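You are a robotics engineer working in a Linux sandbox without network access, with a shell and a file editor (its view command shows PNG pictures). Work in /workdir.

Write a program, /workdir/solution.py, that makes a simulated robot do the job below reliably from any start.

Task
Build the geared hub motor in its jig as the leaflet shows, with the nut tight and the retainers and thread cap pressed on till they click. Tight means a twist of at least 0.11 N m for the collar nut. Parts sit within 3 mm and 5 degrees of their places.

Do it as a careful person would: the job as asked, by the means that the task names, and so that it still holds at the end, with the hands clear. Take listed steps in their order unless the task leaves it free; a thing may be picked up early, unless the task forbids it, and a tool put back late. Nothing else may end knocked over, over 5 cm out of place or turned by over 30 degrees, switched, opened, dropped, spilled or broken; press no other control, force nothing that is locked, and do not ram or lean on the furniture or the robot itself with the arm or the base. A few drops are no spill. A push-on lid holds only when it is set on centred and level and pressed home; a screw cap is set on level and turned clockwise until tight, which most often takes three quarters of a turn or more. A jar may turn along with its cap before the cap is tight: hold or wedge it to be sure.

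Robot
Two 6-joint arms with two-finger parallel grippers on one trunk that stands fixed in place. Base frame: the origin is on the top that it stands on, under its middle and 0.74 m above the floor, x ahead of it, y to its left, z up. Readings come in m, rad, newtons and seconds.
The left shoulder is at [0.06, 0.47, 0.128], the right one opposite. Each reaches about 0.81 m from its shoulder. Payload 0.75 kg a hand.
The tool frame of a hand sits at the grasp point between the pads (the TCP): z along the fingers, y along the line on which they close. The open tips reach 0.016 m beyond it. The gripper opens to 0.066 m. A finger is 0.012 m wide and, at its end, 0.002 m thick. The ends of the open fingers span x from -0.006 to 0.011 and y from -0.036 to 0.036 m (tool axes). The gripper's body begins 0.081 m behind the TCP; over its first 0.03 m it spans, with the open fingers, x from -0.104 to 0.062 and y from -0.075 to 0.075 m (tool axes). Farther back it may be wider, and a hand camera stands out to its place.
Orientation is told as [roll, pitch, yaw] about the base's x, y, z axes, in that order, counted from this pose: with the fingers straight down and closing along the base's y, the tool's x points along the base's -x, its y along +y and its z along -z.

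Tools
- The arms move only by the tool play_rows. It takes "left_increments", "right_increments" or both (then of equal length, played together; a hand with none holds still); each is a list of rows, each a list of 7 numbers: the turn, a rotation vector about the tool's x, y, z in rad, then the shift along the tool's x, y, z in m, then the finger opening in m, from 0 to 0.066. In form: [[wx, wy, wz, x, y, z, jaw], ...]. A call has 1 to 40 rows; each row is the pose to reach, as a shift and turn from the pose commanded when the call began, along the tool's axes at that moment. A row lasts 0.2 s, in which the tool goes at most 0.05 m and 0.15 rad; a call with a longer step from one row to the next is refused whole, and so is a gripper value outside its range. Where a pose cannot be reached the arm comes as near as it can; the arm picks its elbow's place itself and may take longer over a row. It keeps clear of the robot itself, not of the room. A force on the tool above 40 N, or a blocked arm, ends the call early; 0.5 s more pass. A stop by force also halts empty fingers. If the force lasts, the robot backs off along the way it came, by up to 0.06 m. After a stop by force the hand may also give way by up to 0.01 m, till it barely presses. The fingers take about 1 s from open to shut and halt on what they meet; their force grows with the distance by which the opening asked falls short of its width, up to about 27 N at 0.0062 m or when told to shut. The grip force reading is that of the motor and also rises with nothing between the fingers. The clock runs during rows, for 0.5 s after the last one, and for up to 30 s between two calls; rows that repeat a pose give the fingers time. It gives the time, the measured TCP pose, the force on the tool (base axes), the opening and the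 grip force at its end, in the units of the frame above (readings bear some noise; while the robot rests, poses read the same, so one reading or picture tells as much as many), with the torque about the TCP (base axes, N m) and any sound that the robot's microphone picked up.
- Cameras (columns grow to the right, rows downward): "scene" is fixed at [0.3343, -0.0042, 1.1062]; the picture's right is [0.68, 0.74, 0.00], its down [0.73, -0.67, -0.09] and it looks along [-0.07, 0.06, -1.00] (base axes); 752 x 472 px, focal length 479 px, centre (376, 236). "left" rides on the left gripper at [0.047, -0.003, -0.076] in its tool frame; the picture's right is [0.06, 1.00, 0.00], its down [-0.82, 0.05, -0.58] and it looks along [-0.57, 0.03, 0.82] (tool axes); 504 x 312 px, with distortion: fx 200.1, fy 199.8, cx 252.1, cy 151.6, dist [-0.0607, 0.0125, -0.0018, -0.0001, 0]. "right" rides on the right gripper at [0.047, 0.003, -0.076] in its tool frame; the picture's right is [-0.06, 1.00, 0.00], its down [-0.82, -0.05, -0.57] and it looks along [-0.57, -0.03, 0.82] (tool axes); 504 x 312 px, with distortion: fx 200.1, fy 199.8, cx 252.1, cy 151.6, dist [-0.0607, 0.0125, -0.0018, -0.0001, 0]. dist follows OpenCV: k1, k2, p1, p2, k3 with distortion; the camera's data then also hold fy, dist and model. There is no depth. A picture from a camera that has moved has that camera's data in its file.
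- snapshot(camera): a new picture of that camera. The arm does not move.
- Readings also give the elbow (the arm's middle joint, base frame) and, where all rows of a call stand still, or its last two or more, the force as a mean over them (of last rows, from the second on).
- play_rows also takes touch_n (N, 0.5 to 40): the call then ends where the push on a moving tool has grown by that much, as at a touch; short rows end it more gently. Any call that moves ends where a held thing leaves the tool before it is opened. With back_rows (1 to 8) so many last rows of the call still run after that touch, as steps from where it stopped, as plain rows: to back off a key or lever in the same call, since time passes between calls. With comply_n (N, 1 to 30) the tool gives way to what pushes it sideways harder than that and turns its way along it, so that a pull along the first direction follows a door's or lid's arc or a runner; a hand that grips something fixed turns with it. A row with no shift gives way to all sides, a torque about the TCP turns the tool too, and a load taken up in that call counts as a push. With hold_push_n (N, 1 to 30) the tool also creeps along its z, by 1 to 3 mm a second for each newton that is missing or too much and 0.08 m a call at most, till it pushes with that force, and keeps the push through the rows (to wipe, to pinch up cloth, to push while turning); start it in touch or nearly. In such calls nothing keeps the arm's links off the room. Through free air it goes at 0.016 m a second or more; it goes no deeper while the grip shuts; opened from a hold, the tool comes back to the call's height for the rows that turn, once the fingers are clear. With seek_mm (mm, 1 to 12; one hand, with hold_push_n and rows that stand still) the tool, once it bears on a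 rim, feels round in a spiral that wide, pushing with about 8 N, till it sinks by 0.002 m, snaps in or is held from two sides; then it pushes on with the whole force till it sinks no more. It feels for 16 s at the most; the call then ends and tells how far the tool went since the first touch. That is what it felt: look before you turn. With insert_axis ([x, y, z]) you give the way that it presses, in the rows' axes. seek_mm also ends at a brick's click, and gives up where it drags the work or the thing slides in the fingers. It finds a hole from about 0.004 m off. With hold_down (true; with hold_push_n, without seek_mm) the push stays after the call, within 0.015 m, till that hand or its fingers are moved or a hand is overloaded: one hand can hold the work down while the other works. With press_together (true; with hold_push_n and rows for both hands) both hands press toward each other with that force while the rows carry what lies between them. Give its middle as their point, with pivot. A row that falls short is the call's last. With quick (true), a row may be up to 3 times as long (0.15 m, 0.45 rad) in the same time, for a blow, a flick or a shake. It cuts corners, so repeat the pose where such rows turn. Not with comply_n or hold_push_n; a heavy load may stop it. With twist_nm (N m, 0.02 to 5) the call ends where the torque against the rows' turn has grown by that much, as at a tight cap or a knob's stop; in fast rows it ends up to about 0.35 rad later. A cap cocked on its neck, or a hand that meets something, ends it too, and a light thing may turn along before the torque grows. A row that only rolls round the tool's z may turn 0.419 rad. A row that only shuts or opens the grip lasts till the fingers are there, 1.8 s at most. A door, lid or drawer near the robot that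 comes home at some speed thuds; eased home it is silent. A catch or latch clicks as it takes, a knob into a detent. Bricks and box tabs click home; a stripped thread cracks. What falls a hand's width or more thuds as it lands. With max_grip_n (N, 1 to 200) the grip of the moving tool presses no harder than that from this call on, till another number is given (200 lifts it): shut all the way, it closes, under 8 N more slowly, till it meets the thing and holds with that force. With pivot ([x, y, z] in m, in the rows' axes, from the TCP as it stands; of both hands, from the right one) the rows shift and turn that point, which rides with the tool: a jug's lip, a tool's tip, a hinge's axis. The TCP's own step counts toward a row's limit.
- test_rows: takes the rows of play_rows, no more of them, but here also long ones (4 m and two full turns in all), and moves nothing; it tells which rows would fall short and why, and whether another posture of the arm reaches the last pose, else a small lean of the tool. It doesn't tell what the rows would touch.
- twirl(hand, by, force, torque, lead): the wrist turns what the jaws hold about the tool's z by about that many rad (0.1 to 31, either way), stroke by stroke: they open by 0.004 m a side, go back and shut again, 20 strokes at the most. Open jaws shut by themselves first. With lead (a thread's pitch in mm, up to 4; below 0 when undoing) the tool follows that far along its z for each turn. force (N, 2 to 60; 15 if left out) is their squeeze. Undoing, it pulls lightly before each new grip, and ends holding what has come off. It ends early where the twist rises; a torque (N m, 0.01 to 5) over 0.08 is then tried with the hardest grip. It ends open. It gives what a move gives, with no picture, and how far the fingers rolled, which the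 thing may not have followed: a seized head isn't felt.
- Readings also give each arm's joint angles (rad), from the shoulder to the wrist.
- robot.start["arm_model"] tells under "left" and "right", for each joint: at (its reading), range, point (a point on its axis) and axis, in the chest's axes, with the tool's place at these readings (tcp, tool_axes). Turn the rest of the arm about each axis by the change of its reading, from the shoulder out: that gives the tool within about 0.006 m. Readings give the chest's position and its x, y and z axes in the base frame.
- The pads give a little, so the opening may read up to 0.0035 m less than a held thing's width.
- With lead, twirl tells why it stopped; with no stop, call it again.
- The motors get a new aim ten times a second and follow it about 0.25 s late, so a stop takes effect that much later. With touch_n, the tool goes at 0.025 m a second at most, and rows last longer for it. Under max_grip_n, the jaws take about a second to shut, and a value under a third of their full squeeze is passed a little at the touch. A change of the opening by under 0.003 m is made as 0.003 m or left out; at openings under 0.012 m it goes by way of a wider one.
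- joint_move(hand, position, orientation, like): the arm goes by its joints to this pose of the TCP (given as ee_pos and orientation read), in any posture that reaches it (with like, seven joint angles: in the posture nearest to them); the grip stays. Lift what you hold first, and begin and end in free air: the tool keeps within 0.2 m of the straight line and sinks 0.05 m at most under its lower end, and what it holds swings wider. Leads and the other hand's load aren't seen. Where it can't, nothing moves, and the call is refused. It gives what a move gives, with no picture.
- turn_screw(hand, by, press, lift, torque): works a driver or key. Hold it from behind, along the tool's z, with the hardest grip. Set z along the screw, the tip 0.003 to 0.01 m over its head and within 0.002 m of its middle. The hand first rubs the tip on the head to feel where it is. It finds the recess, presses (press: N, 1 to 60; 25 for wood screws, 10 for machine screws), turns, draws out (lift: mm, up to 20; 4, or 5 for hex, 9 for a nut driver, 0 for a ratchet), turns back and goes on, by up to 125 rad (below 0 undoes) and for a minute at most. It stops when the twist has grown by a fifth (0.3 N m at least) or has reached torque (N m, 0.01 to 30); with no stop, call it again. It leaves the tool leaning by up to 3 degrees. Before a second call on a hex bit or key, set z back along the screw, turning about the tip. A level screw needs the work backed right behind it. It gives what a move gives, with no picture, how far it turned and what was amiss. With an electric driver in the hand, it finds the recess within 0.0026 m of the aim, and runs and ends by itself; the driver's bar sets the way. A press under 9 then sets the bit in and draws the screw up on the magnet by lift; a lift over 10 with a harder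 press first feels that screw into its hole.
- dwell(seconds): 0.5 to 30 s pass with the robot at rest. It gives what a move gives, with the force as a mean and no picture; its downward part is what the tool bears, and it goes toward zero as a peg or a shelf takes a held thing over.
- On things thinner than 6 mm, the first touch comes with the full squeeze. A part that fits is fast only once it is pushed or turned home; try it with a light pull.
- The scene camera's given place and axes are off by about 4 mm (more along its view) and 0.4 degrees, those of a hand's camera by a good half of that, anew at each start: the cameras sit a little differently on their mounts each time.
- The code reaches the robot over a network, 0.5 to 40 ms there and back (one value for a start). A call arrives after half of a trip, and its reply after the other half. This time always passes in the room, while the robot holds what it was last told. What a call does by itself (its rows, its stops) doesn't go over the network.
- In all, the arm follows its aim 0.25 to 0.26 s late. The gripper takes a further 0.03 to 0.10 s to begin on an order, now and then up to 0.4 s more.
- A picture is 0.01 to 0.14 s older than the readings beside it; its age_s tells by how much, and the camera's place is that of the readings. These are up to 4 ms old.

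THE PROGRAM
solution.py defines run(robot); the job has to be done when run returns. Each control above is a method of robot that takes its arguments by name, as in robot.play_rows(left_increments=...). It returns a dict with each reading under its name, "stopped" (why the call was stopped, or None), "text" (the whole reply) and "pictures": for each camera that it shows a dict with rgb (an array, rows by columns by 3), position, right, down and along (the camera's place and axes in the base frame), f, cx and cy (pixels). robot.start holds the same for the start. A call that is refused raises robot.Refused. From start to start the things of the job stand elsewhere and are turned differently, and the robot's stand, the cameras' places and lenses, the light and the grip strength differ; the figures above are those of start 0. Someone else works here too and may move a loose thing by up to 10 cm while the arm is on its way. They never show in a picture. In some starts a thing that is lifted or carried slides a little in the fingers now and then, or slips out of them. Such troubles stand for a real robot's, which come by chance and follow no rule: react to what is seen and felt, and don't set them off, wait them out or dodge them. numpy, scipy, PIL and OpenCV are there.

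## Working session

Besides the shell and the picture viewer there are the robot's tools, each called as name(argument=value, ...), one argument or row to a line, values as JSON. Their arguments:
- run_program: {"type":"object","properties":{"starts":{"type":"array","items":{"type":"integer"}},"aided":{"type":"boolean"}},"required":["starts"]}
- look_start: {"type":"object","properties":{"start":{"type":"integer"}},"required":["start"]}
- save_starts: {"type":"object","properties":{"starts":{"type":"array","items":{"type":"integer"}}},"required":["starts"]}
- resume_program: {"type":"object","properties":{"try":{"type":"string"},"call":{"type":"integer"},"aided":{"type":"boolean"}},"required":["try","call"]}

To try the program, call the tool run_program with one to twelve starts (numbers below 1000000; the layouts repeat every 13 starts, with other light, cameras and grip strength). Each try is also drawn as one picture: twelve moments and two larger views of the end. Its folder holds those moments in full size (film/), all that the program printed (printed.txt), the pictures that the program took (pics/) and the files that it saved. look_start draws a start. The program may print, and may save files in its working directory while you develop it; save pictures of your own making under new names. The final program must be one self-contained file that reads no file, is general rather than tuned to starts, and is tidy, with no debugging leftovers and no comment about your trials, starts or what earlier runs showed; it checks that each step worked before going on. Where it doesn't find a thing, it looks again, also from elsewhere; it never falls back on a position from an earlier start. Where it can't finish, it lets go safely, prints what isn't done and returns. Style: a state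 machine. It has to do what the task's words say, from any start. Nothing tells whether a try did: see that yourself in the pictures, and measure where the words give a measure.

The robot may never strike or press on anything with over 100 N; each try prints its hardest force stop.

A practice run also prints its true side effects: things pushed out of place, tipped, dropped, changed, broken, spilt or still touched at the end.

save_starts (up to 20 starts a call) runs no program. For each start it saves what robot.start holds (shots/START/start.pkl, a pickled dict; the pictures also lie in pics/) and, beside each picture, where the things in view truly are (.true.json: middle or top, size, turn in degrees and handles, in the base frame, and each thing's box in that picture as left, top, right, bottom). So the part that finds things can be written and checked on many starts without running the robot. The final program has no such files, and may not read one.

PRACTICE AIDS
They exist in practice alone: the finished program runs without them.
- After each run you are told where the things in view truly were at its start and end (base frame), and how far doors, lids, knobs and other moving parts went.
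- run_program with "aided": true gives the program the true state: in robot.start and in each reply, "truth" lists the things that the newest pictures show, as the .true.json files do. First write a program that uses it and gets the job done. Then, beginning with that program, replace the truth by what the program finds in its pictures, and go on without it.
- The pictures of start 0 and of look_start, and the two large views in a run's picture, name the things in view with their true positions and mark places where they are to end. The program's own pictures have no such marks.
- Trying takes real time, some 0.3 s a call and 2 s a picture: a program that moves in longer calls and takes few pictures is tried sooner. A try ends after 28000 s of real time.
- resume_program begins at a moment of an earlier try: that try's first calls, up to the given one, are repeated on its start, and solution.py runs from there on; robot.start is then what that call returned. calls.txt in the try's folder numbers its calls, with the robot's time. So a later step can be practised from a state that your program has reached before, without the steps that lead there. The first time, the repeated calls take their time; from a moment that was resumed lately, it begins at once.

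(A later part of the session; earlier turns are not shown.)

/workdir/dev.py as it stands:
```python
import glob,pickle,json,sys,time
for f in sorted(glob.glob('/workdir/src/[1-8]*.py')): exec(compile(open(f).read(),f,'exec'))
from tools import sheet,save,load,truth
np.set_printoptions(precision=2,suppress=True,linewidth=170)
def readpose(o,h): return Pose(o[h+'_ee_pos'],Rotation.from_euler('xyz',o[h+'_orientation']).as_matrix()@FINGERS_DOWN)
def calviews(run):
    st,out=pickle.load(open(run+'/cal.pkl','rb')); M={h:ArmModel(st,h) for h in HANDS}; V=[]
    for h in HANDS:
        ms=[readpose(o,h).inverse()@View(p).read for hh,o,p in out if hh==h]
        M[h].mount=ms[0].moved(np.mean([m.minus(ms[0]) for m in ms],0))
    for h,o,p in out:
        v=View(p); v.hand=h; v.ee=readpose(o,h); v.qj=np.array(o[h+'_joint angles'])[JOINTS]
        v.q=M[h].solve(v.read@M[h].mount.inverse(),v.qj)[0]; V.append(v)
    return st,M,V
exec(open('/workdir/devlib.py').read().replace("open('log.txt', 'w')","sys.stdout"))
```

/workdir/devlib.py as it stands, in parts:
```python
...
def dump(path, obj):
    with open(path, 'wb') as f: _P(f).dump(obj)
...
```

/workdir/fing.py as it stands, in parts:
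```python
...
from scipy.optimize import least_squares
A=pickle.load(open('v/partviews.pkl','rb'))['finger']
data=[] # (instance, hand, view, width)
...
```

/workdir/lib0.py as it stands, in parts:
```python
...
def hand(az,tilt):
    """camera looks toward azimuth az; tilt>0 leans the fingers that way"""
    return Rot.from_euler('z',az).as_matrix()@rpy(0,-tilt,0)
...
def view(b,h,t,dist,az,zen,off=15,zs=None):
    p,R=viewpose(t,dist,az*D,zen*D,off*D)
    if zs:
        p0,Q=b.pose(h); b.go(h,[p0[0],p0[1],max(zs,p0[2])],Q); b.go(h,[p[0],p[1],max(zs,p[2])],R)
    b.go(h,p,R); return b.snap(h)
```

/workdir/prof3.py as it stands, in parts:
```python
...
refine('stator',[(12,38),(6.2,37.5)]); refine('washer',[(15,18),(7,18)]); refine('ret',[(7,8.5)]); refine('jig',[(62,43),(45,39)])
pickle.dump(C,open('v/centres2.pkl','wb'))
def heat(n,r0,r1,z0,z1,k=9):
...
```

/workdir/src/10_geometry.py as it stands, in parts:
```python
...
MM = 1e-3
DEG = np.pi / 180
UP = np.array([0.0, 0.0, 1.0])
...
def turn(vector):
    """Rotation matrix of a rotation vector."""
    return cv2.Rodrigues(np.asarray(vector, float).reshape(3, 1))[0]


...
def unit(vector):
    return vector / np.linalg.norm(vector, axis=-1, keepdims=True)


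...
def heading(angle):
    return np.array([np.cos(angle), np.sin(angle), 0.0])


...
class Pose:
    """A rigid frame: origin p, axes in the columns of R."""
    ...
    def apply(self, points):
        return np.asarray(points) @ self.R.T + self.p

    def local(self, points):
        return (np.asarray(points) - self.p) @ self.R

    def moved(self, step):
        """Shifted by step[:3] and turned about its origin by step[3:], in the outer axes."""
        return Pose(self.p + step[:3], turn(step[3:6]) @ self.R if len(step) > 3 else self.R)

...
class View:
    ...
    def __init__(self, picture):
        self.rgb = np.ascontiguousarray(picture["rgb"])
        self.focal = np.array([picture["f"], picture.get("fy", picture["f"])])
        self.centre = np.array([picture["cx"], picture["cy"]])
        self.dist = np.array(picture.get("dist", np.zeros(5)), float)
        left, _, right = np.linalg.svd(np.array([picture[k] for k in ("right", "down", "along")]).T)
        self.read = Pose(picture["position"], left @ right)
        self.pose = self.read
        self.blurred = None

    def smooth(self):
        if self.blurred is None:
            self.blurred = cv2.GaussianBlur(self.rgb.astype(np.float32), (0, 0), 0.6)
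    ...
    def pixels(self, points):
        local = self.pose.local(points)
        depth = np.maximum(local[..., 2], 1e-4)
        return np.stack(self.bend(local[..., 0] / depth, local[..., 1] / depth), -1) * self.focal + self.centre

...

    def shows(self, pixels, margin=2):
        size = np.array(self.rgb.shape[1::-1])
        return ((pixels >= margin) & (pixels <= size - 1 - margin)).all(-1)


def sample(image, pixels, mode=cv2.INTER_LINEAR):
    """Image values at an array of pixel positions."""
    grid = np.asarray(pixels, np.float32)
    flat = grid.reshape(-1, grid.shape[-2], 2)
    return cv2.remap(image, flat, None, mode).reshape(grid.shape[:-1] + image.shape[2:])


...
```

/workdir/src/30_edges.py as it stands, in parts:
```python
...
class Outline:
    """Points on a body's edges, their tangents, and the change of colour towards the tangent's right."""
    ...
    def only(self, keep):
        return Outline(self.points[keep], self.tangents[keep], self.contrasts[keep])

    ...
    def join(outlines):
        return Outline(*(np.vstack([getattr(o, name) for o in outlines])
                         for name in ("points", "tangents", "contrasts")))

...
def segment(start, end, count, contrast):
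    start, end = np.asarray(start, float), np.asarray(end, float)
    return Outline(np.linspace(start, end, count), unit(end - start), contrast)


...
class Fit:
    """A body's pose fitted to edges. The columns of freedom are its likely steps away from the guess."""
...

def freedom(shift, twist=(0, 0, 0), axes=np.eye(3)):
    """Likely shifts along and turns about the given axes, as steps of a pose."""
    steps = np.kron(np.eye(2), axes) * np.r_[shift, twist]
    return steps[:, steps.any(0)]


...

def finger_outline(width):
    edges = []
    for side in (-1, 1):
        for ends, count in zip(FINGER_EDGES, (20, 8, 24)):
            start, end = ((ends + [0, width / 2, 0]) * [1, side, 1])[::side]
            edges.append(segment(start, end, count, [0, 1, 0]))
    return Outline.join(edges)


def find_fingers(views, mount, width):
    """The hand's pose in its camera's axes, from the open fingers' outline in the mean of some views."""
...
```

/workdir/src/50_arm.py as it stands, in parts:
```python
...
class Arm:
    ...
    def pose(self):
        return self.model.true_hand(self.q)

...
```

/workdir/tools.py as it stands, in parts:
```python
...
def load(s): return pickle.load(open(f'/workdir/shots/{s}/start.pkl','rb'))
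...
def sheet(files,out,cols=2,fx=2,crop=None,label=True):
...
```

View /workdir/v/a.png

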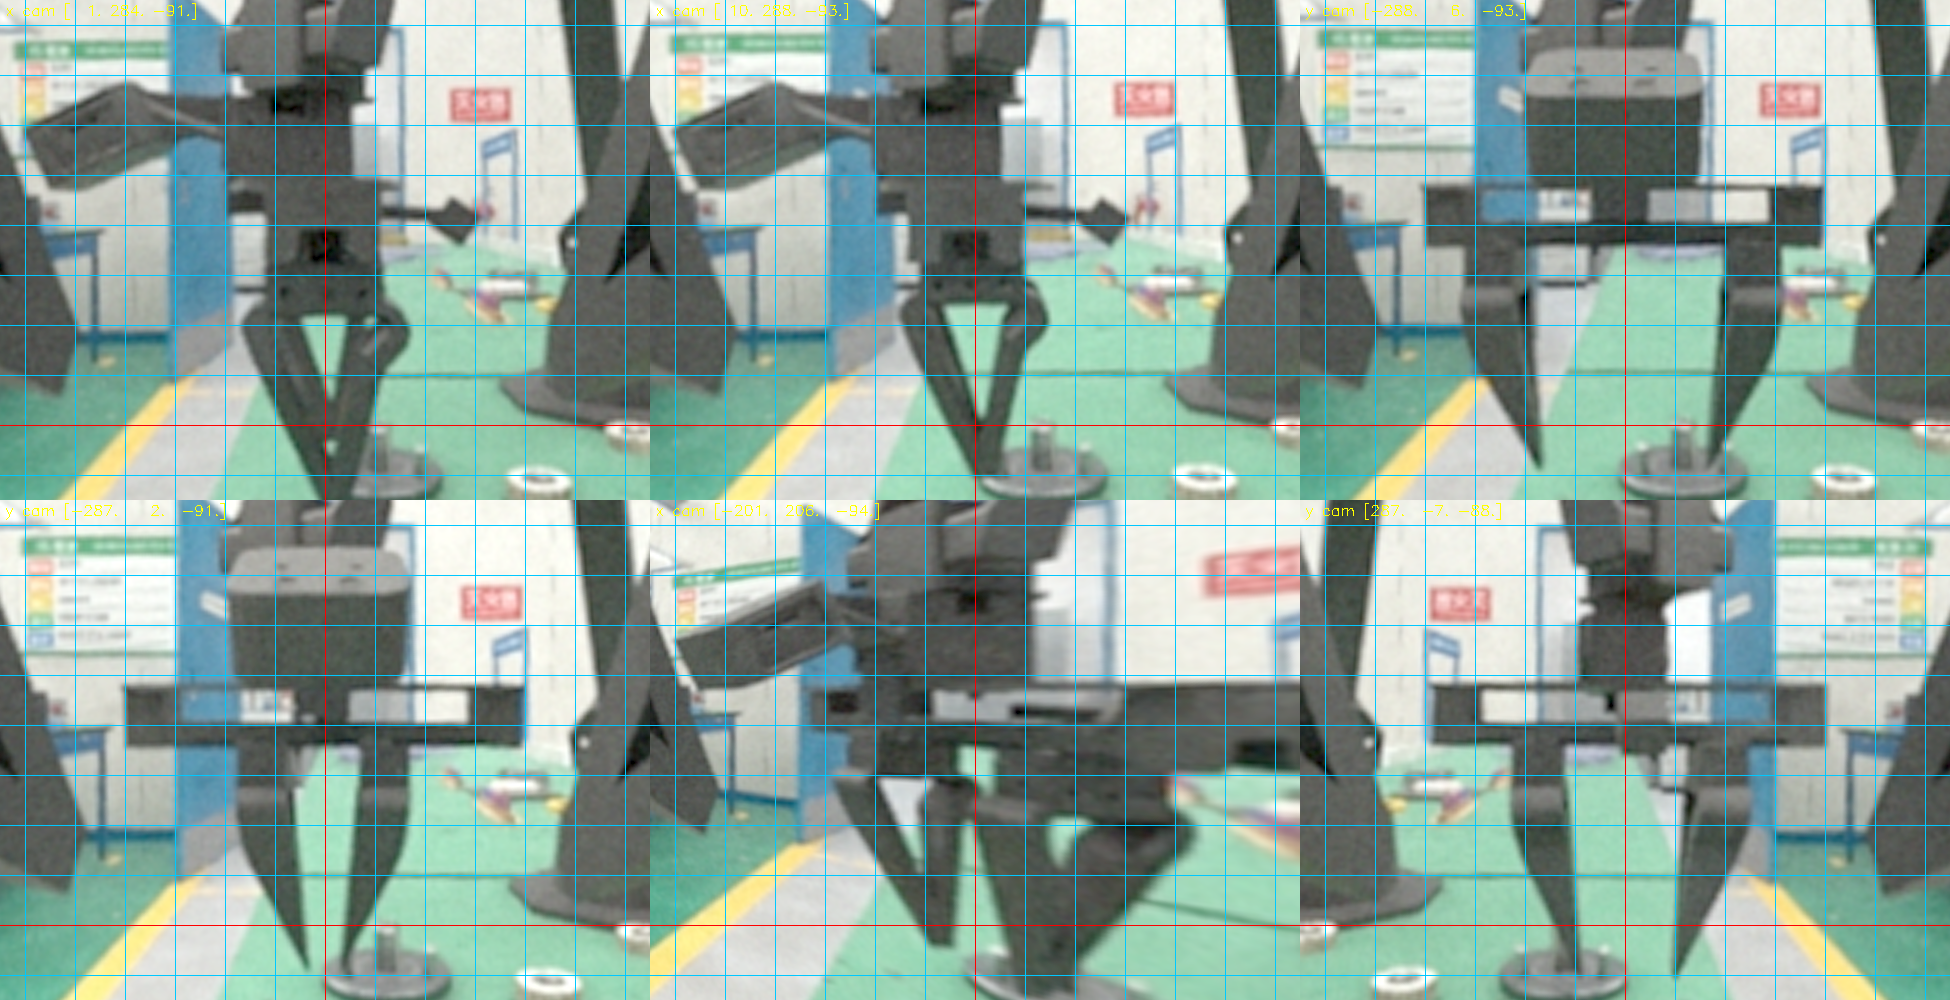

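View /workdir/v/b.png

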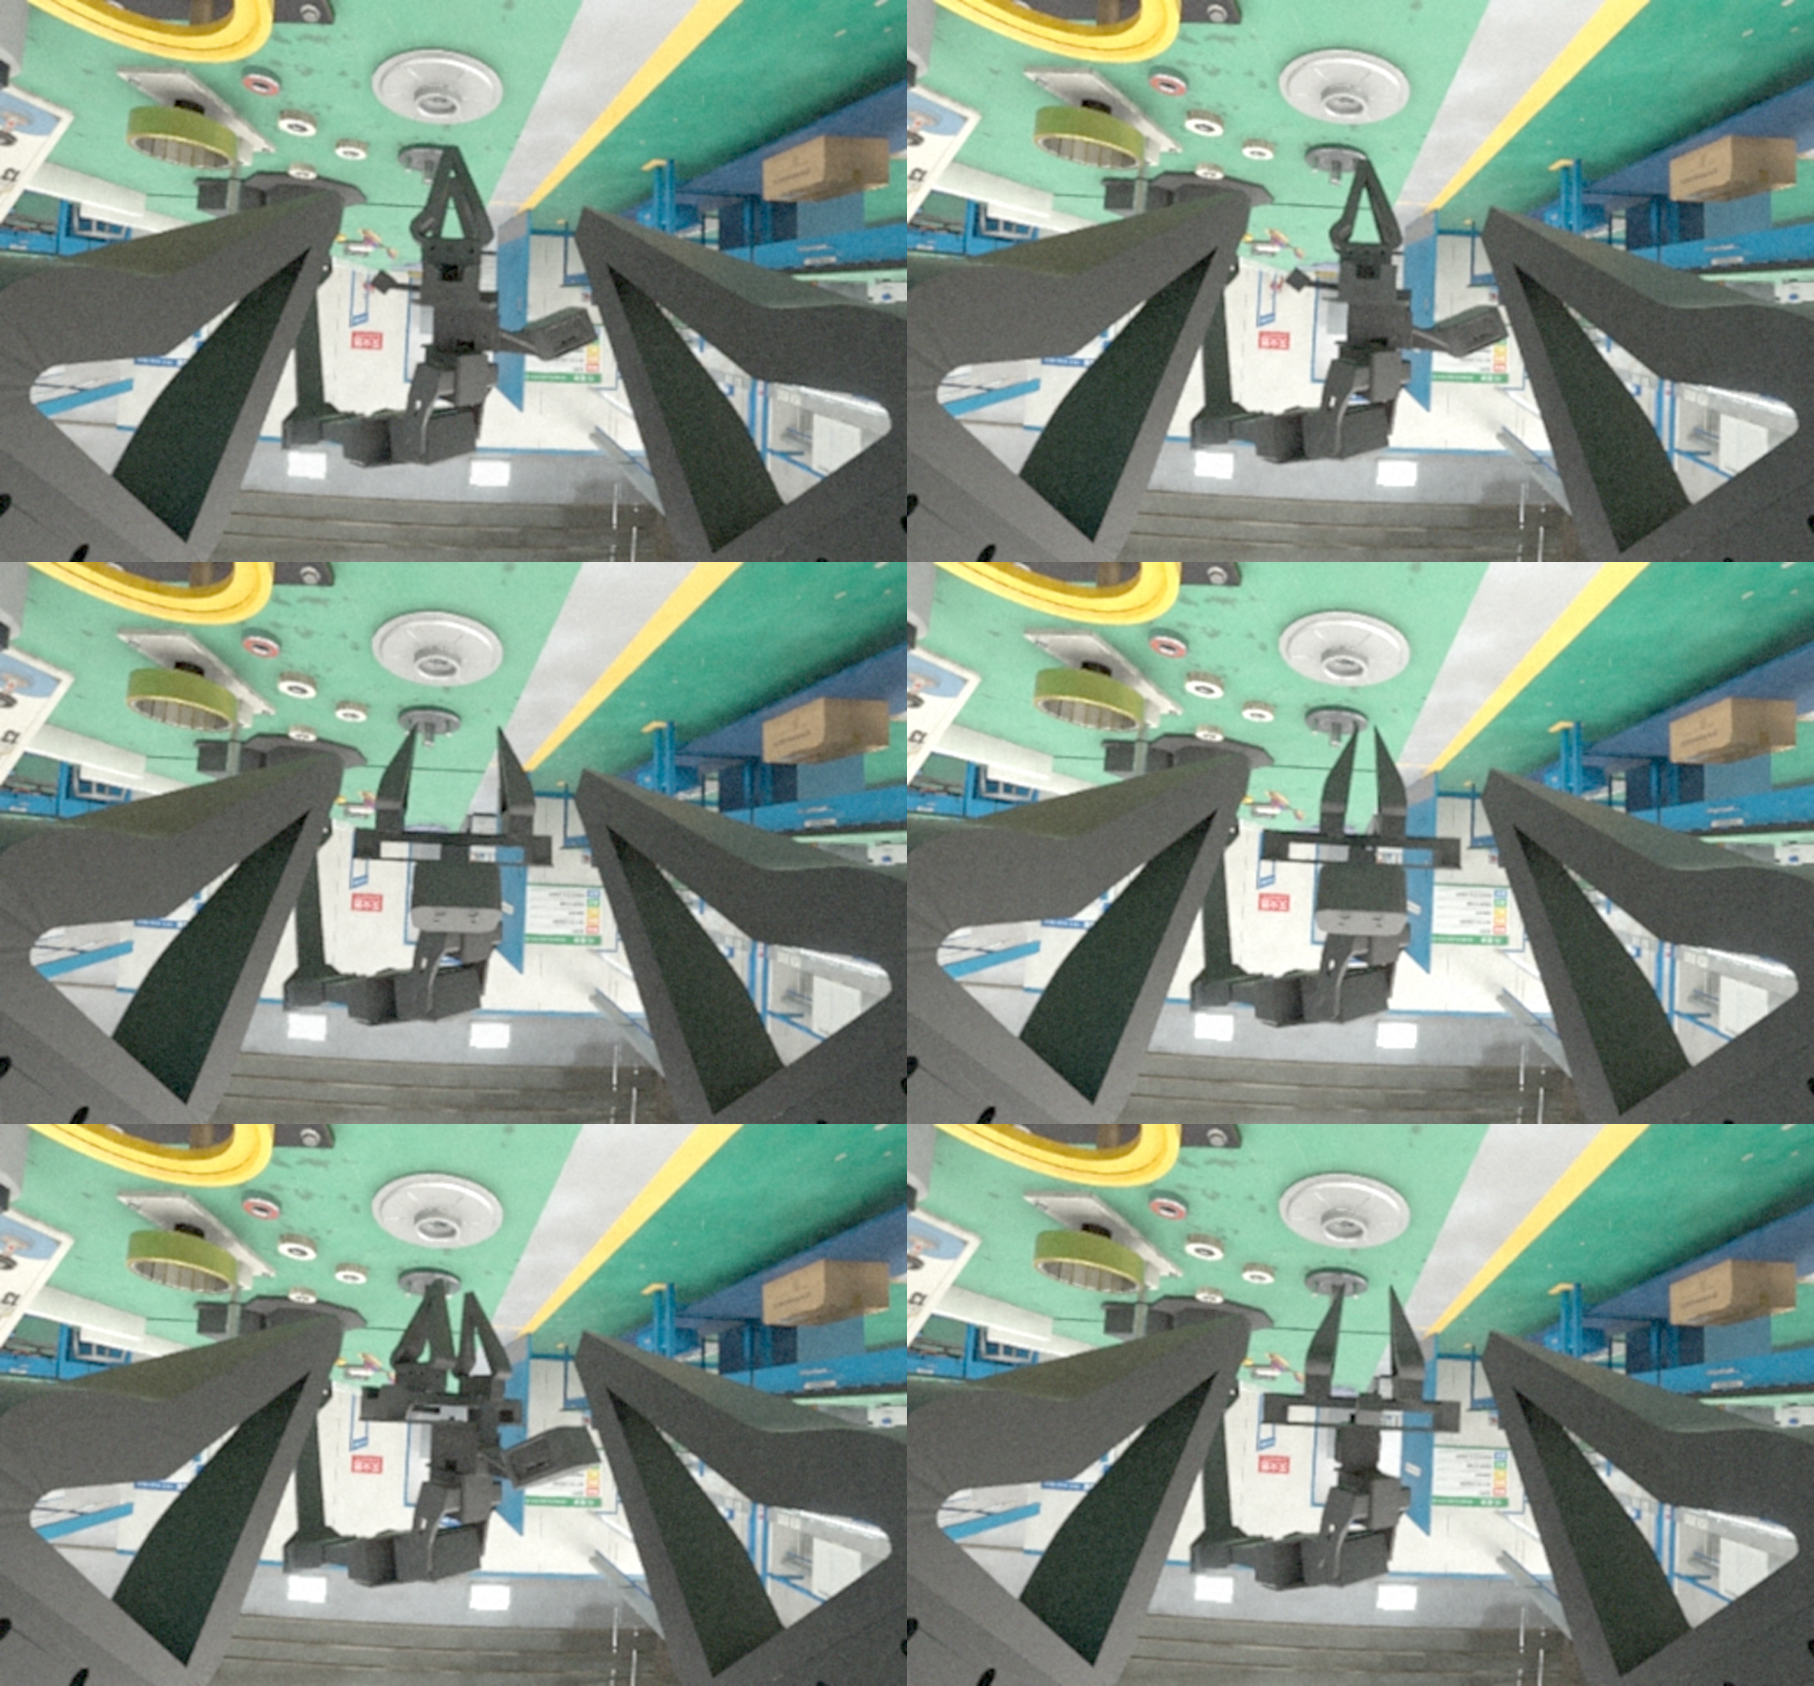

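```bash
cd /workdir && rm v/a.png v/b.png; python - <<'EOF'
from dev import *
A=pickle.load(open('v/partviews.pkl','rb')); C=pickle.load(open('v/centres2.pkl','rb')); C['nut']=[.168,.256]; C['jig']=[.172,.04]
R=dict(cover=60,bearing=20,carrier=48,gear=22,ret=11,bell=55,stator=45,shell=80,top=60,seal=22,spacer=14,washer=22,nut=18,cap=13,jig=85)
H=dict(cover=9,bearing=5,carrier=15,gear=6,ret=5,bell=35,stator=19,shell=45,top=8,seal=4,spacer=7,washer=16,nut=6,cap=7,jig=30)
ims=[]
for k in R:
    for v in A[k][:4]:
        c=np.r_[C[k][:2],H[k]*MM]; u=v.pixels(c); r=R[k]*MM*200/v.pose.local(c)[2]*1.15
        g=np.stack(np.meshgrid(np.linspace(r,-r,250),np.linspace(r,-r,250)),-1)+u
        ims.append(sample(v.rgb,g,cv2.INTER_CUBIC)[...,::-1].copy()); cv2.putText(ims[-1],k,(3,14),0,.5,(0,0,255))
print(len(ims)); sheet(ims,'v/a.png',8,1)
EOF
```

```text
45
```

View /workdir/v/a.png

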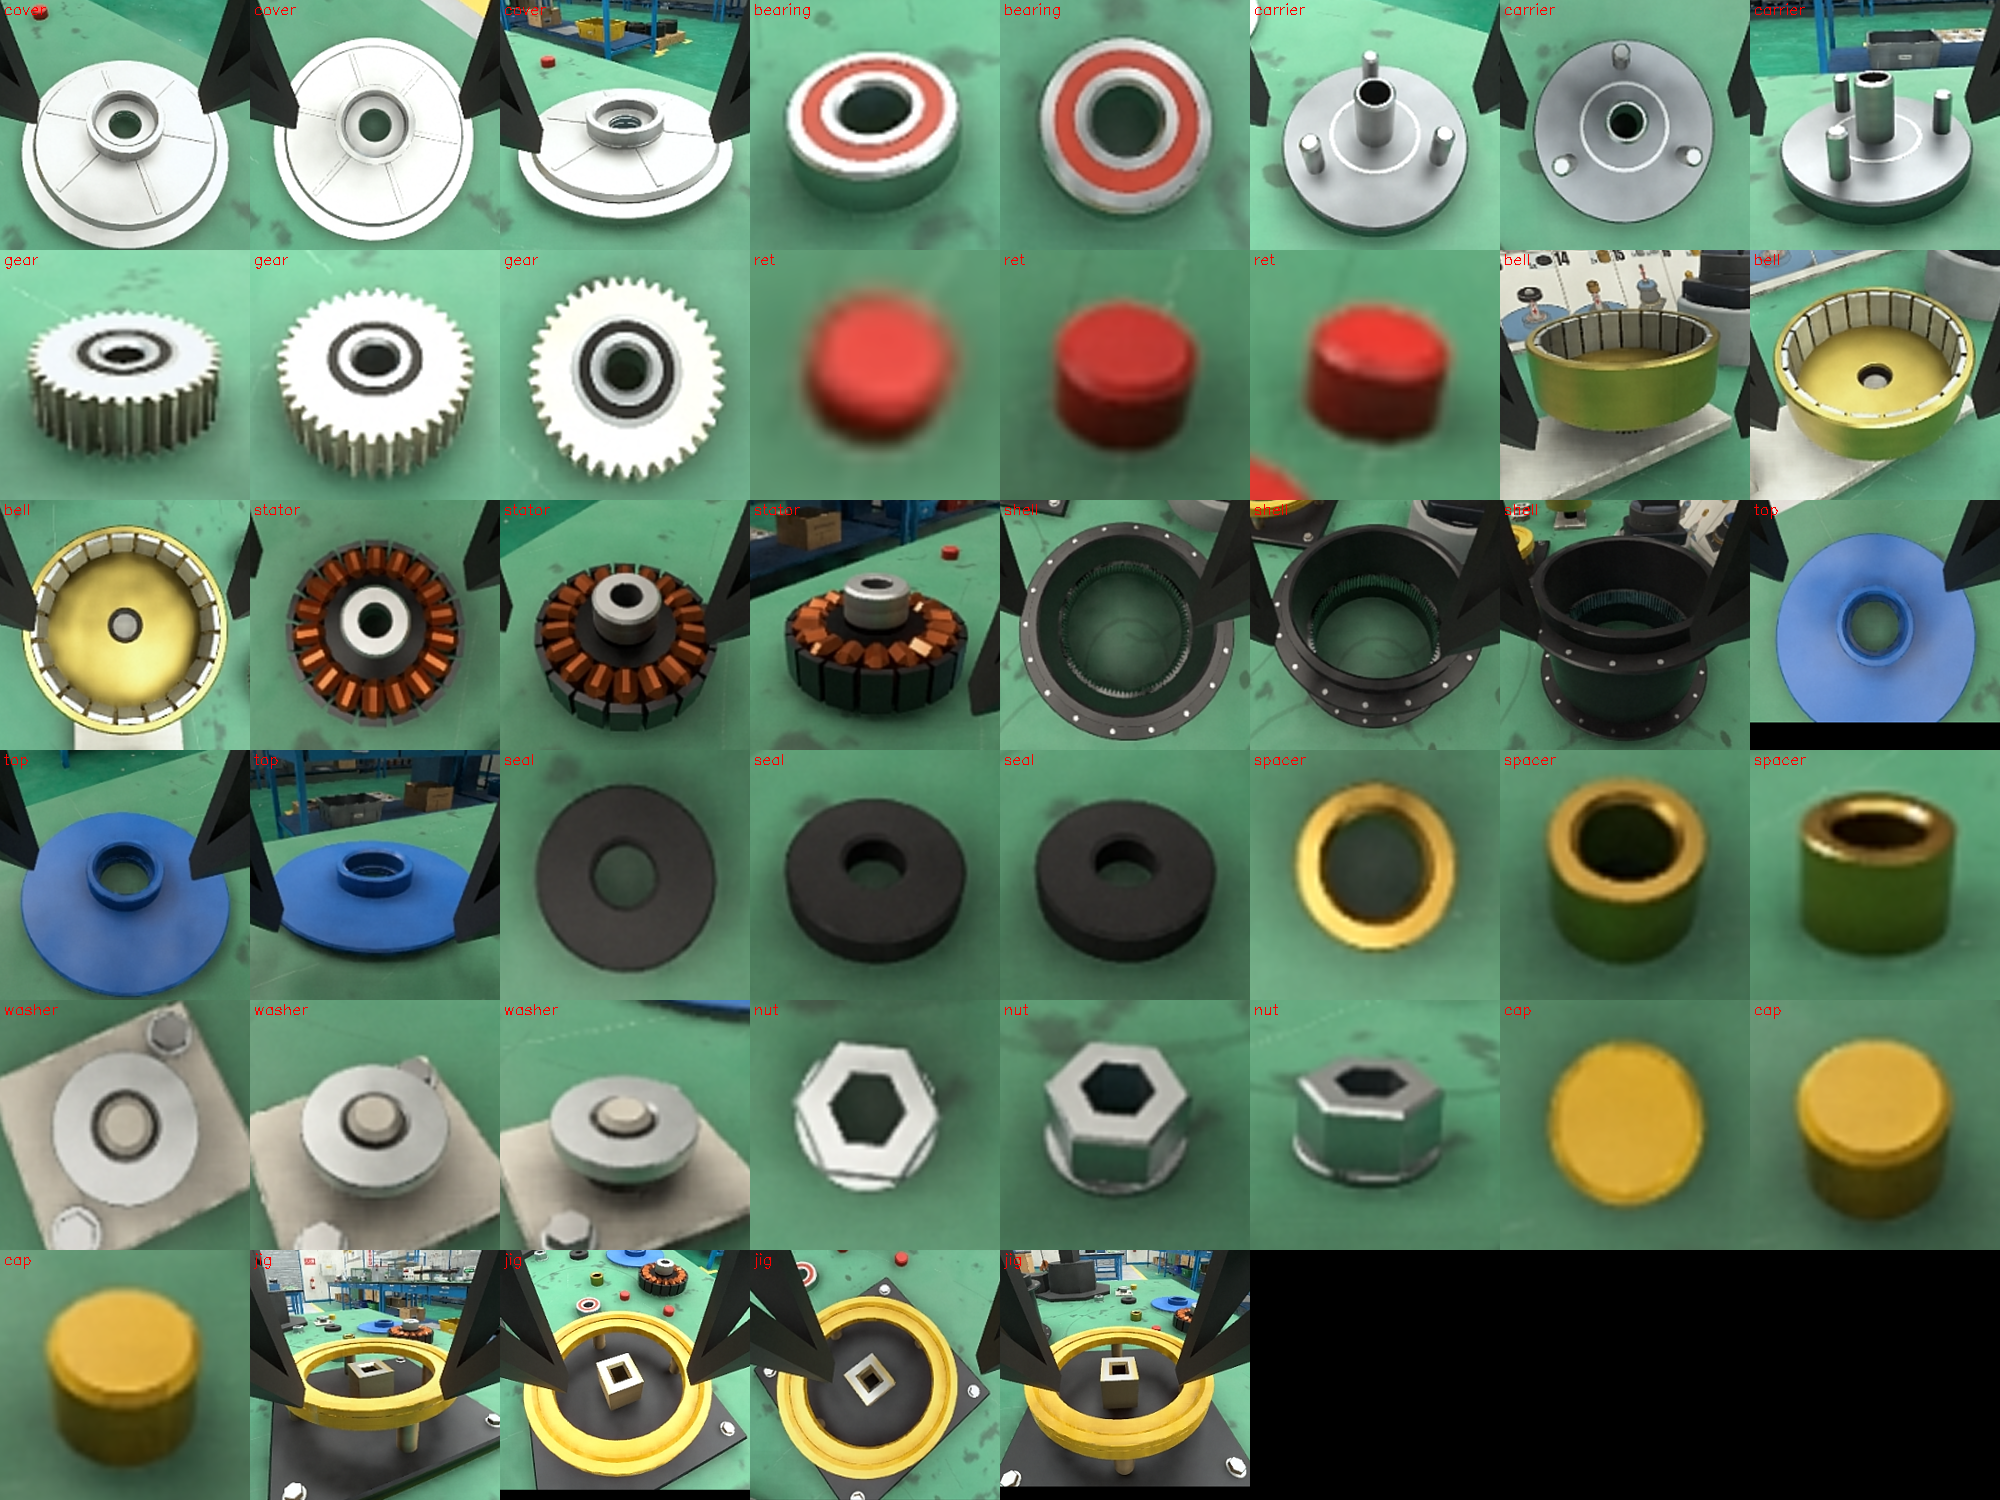

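```bash
cd /workdir && cat > src/35_shapes.py <<'EOF'


# ---------------------------------------------------------------- the parts' shapes (mm, from the middle of the underside)

ANY = np.zeros(3)
LIGHT = np.array([1, 1, 1]) / 3
PALE = np.array([0.6, 0, 0.4])
RED = np.array([0.7, -0.5, -0.2])
YELLOW = np.array([0.6, 0.1, -0.7])
BLUE = np.array([-0.2, -0.5, 0.7])


def circle(radius, z, inside, centre=(0, 0)):
    """A level circle; inside is the colour that grows across it towards its middle."""
    angles = np.linspace(0, 2 * np.pi, int(np.clip(radius * 3.5, 20, 90)), endpoint=False)
    out = np.c_[np.cos(angles), np.sin(angles), 0 * angles]
    return Outline((radius * out + [*centre, z]) * MM, np.cross(UP, out), -inside)


def polygon(sides, across, z, inside):
    """A level regular polygon with one flat facing x."""
    corners = [heading((2 * n - 1) * np.pi / sides) * across / 2 / np.cos(np.pi / sides) + UP * z
               for n in range(sides + 1)]
    return Outline.join([segment((0.85 * a + 0.15 * b) * MM, (0.15 * a + 0.85 * b) * MM, 7, -inside)
                         for a, b in zip(corners, corners[1:])])


class Shape:
    """Tubes (bore, radius, bottom, top) that make up a body, its edges, and flanks that show as a silhouette."""

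    def __init__(self, tubes, edges, flanks=()):
        self.tubes = np.array(tubes, float) * MM
        self.edges, self.flanks = Outline.join(edges), flanks
        self.radius, self.height = self.tubes[:, 1].max(), self.tubes[:, 3].max()

    def hides(self, points, eye):
        """Which of the points lie behind the body; all in the body's own axes."""
        steps = np.geomspace(0.7 * MM, 2 * self.radius + self.height, 60)[:, None, None]
        way = points + steps * unit(eye - points)
        r, z = np.linalg.norm(way[..., :2], axis=-1)[..., None], way[..., 2:]
        bore, radius, bottom, top = (self.tubes + np.array([1, -1, 1, -1]) * 0.2 * MM).T
        return ((r > bore) & (r < radius) & (z > bottom) & (z < top)).any((0, 2))

    def outline(self, view, pose):
        eye = pose.local(view.pose.p)
        pieces = [self.edges]
        for radius, bottom, top, inside, *centre in self.flanks:
            middle = np.array([*(centre or (0, 0)), 0]) * MM
            gap = (eye - middle)[:2]
            if np.linalg.norm(gap) > 2 * radius * MM:
                for side in (-1, 1):
                    foot = middle + radius * MM * heading(
                        np.arctan2(gap[1], gap[0]) + side * np.arccos(radius * MM / np.linalg.norm(gap)))
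                    ends = [foot + UP * bottom * MM, foot + UP * top * MM][::side]
                    pieces.append(segment(*ends, int(np.clip((top - bottom) / 1.5, 4, 30)), -inside))
        outline = Outline.join(pieces)
        outline = outline.only(view.sees(pose.apply(outline.points)))
        return outline.only(~self.hides(outline.points, eye))


PIN_CIRCLE, PIN_TOP = 31.0, 30.0
PINS = [PIN_CIRCLE * heading(n * 120 * DEG)[:2] for n in range(3)]

SHAPES = {
    "jig": Shape([(45, 62, 32, 40), (58, 62, 40, 45)],
                 [circle(45, 40, -YELLOW), circle(62, 44, YELLOW)]),
    "drive cover": Shape([(9, 57, 0, 5), (9, 50.8, 5, 9.8), (16.1, 20.5, 9.8, 18)],
                         [circle(57, 4.5, PALE), circle(50.8, 9.6, ANY), circle(9, 9.8, -PALE), circle(20.5, 17.7, ANY)]),
    "bearing": Shape([(6.2, 16, 0, 10)],
                     [circle(9.2, 10, -RED), circle(12.8, 10, RED), circle(15.7, 9.8, PALE)]),
    "carrier": Shape([(6.1, 42, 0, 10), (6.1, 8, 10, 38)],
                     [circle(41.7, 9.8, PALE), circle(18.8, 10, -LIGHT), circle(20.2, 10, LIGHT), circle(6.3, 37.8, -LIGHT)]
                     + [circle(3.3, PIN_TOP, LIGHT, pin) for pin in PINS]),
    "gear": Shape([(4, 17, 0, 12)],
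                  [circle(7.2, 12, LIGHT), circle(9.4, 12, -LIGHT), circle(4.3, 11.7, -LIGHT), circle(16.6, 12, PALE)]),
    "retainer": Shape([(0, 7, 0, 9)],
                      [circle(6.9, 8.5, RED), circle(6.9, 0.4, RED)], [(7, 1, 8, RED)]),
    "bell": Shape([(8.8, 45, 22, 26.5), (38.7, 45, 26.5, 51)],
                  [circle(44.8, 50.6, YELLOW), circle(8.8, 26.5, -YELLOW), circle(38.7, 26.5, YELLOW), circle(44.8, 22.3, YELLOW)]),
    "stator": Shape([(6.1, 37.5, 2, 20), (6.1, 13, 0, 38)],
                    [circle(12.3, 38, LIGHT), circle(6.5, 37.8, -LIGHT), circle(37.4, 20, -LIGHT), circle(37.4, 2, -LIGHT)]),
    "shell": Shape([(52, 57, 0, 91), (57, 67, 79, 82), (57, 67, 9, 12)],
                   [circle(67, 82, -LIGHT), circle(67, 9, -LIGHT), circle(57, 90.7, ANY), circle(52.3, 90.7, ANY), circle(52, 0, LIGHT)]),
    "top cover": Shape([(13.7, 57, 0, 6), (16, 21, 6, 16)],
                       [circle(56.8, 5.7, BLUE), circle(20.8, 15.8, ANY), circle(13.7, 5.8, -BLUE)]),
    "seal": Shape([(6, 18, 0, 9)],
                  [circle(17.9, 8.6, -LIGHT), circle(17.9, 0.3, -LIGHT), circle(6.2, 8.6, ANY)], [(18, 1, 8, -LIGHT)]),
    "spacer": Shape([(6.2, 10, 0, 14)],
                    [circle(9.8, 13.8, YELLOW), circle(6.5, 13.6, -YELLOW)], [(10, 1, 12, YELLOW)]),
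    "washer": Shape([(6.9, 15, 0, 4)],
                    [circle(14.8, 3.8, ANY), circle(7, 3.9, -LIGHT)]),
    "nut": Shape([(5.5, 9.5, 0, 12)],
                 [polygon(6, 19, 12, PALE), polygon(6, 11, 12, -PALE)]),
    "cap": Shape([(0, 9, 0, 14)],
                 [circle(8.9, 13.4, YELLOW), circle(8.9, 0.4, YELLOW)], [(9, 1, 13, YELLOW)]),
}
EOF
python - <<'EOF'
s=open('/workdir/src/10_geometry.py').read()
s=s.replace("""        self.blurred = None

    def smooth""","""        self.blurred = None
        self.covered = np.zeros(self.rgb.shape[:2], np.uint8)

    def smooth""",1)
s=s.replace("""    def shows(self, pixels, margin=2):
        size = np.array(self.rgb.shape[1::-1])
        return ((pixels >= margin) & (pixels <= size - 1 - margin)).all(-1)
""","""    def sees(self, points, margin=3):
        \"\"\"Which of the points lie in the picture and clear of the fingers.\"\"\"
        pixels = np.rint(self.pixels(points)).astype(int)
        inside = np.clip(pixels, margin, np.array(self.covered.shape[::-1]) - 1 - margin)
        return (pixels == inside).all(-1) & (self.covered[inside[..., 1], inside[..., 0]] == 0)
""")
open('/workdir/src/10_geometry.py','w').write(s)
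s=open('/workdir/src/30_edges.py').read()
s=s.replace('''def freedom(shift, twist=(0, 0, 0), axes=np.eye(3)):
    """Likely shifts along and turns about the given axes, as steps of a pose."""
    steps = np.kron(np.eye(2), axes) * np.r_[shift, twist]
''','''def freedom(shift, twist=(0, 0, 0), axes=np.eye(3), lever=(0, 0, 0)):
    """Likely shifts along and turns about the given axes, as steps of a pose that lies a lever off the pivot."""
    steps = np.kron(np.eye(2), axes) * np.r_[shift, twist]
    steps[:3] += np.cross(steps[3:].T, lever).T
''')
s=s.replace('''def finger_outline(width):''','''FINGER_BLOCKS = np.array([[[9.3, 0, 16], [9.3, 2.2, 16], [0, 0, 16], [0, 2.2, 16],
                           [21, 5, -40], [21, 25, -40], [-22, 5, -42], [-22, 25, -42]],
                          [[27, 6, -37], [27, 25, -37], [27, 6, -50], [27, 25, -50],
                           [18, 4, -30], [18, 25, -30], [-22, 5, -50], [-22, 25, -50]]]) * MM


def cover_fingers(view, hand, width):
    """Mark the pixels that the fingers hide."""
    for block in FINGER_BLOCKS:
        for side in (-1, 1):
            corners = (block + [0, width / 2, 0]) * [1, side, 1]
            points = np.linspace(corners[:, None], corners, 8).reshape(-1, 3)
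            pixels = np.clip(view.pixels(hand.apply(points)), -900, 1400)
            cv2.fillConvexPoly(view.covered, cv2.convexHull(np.int32(np.rint(pixels))), 1)
    view.covered = cv2.dilate(view.covered, np.ones((5, 5), np.uint8))


def finger_outline(width):''')
open('/workdir/src/30_edges.py','w').write(s)
EOF
cat >> devlib.py <<'EOF'
def overlay(v, shape, pose, size=330, pad=1.2, extra=(), centre=None, r=None):
    c = pose.apply([0, 0, shape.height / 2]) if centre is None else centre; u = v.pixels(c)
    r = (r or np.hypot(shape.radius, shape.height / 2)) * 200 / v.pose.local(c)[2] * pad
    g = np.stack(np.meshgrid(np.linspace(r, -r, size), np.linspace(r, -r, size)), -1) + u
    im = sample(v.rgb, g, cv2.INTER_CUBIC)[..., ::-1].copy()
    for (sh, P), col in zip([(shape, pose)] + list(extra), [(255, 0, 255), (255, 255, 0), (0, 128, 255)]):
        o = sh.outline(v, P)
        if len(o.points):
            for p in v.pixels(P.apply(o.points)): cv2.circle(im, tuple(np.int32(np.clip((r - (p - u)) / 2 / r * (size - 1), -999, 999) * 16)), 16, col, -1, cv2.LINE_AA, 4)
    return im
EOF
cat > t2.py <<'EOF'
from dev import *
A=pickle.load(open('v/partviews.pkl','rb')); C=pickle.load(open('v/centres2.pkl','rb')); C['nut']=[.168,.256]; C['jig']=[.172,.04]
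F={}
for run,h in(('0','right'),('4','left')):
    st,M,V=calviews('runs/006_start'+run); F[h]=find_fingers([v for v in V if v.hand==h],M[h].mount,.066)[0]
for a in A.values():
    for v in a:
        v.blurred=None; v.covered=np.zeros(v.rgb.shape[:2],np.uint8); cover_fingers(v,v.pose@F[v.hand],getattr(v,'width',.066))
dump('v/pv2.pkl',A)
ims=[np.where(v.covered[...,None],v.rgb//2+[0,0,120],v.rgb).astype(np.uint8) for v in A['finger'][:6]]
sheet(ims,'v/b.png',3,1)
N=dict(cover='drive cover',ret='retainer',top='top cover'); ims=[]; P={}
for k in 'cover bearing carrier gear ret bell stator shell top seal spacer washer nut cap jig'.split():
    S=SHAPES[N.get(k,k)]; z={'bell':.008,'washer':.014}.get(k,0); vs=A[k][:4]
    fits=[Fit(vs,S.outline,Pose([*C[k][:2],z],turn(UP*a*DEG)),freedom([3*MM,3*MM,0],[0,0,.2*(k in('carrier','nut'))]),(6,3,2,1.5)) for a in ((0,) if k not in('carrier','nut') else range(0,120,10))]
    f=max(fits,key=lambda f:f.support); P[N.get(k,k)]=(f.pose,vs)
    one=[Fit([v],S.outline,f.pose.moved([.001,.001,0]),freedom([3*MM,3*MM,0])) for v in vs]
    print(k,f.pose.p*1000,round(f.support,2),[(((g.pose.p-f.pose.p)[:2]*1000).round(2).tolist(),round(float(g.support),2)) for g in one])
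    ims+=[overlay(v,S,f.pose,280) for v in vs[:3]]
dump('v/pv3.pkl',P)
sheet(ims,'v/a.png',7,1)
EOF
python t2.py
```

```text
cover [ 307.89 -119.44    0.  ] 0.55 [([0.03, 0.06], 0.6), ([-0.1, -0.07], 0.61), ([0.22, 0.13], 0.48)]
bearing [ 154.99 -111.51    0.  ] 0.76 [([0.05, -0.06], 0.76), ([-0.04, 0.02], 0.78)]
carrier [ 293.5  -278.21    0.  ] 0.47 [([-0.13, -0.06], 0.48), ([-0.0, 0.05], 0.53), ([0.72, -0.24], 0.46)]
gear [ 196.81 -254.1     0.  ] 0.46 [([-0.41, -0.54], 0.5), ([0.05, 0.02], 0.45), ([0.03, 0.12], 0.51)]
ret [322.38 -93.81   0.  ] 0.75 [([-0.15, 0.32], 0.71), ([0.05, 0.36], 0.82), ([0.22, -0.94], 0.84)]
bell [  63.19 -151.2     8.  ] 0.45 [([1.89, 0.08], 0.2), ([0.01, 0.14], 0.43), ([-0.01, -0.04], 0.67)]
stator [343.56 102.75   0.  ] 0.45 [([0.09, 0.09], 0.57), ([-0.01, -0.05], 0.48), ([1.0, -1.45], 0.4)]
shell [ 53.86 160.09   0.  ] 0.48 [([0.04, 0.12], 0.3), ([0.02, 0.09], 0.67), ([-0.07, -0.46], 0.6)]
top [342.55 280.96   0.  ] 0.53 [([-0.04, -0.0], 0.54), ([0.02, -0.02], 0.59), ([-0.23, 0.37], 0.53)]
seal [ 97.62 299.7    0.  ] 0.67 [([-0.08, -0.0], 0.82), ([-0.05, 0.42], 0.59), ([-0.0, 0.24], 0.56)]
spacer [196.09 165.01   0.  ] 0.69 [([0.05, 0.05], 0.96), ([-0.03, -0.04], 0.64), ([-0.43, 0.3], 0.49)]
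washer [242.84 374.19  14.  ] 0.79 [([-0.22, 0.01], 0.85), ([-0.02, 0.02], 0.88), ([0.41, 0.0], 0.83)]
nut [170.33 254.5    0.  ] 0.52 [([-0.13, 0.28], 0.86), ([0.23, -0.38], 0.73), ([0.43, -1.6], 0.65)]
cap [203.42 426.4    0.  ] 0.49 [([0.76, -0.54], 1.0), ([-0.22, 0.08], 0.55), ([-0.03, 0.05], 0.57)]
jig [168.99  36.53   0.  ] 0.18 [([-2.87, -1.0], 0.25), ([-0.91, -0.26], 0.19), ([-1.14, 0.75], 0.37), ([-0.21, -0.41], 0.22)]
```

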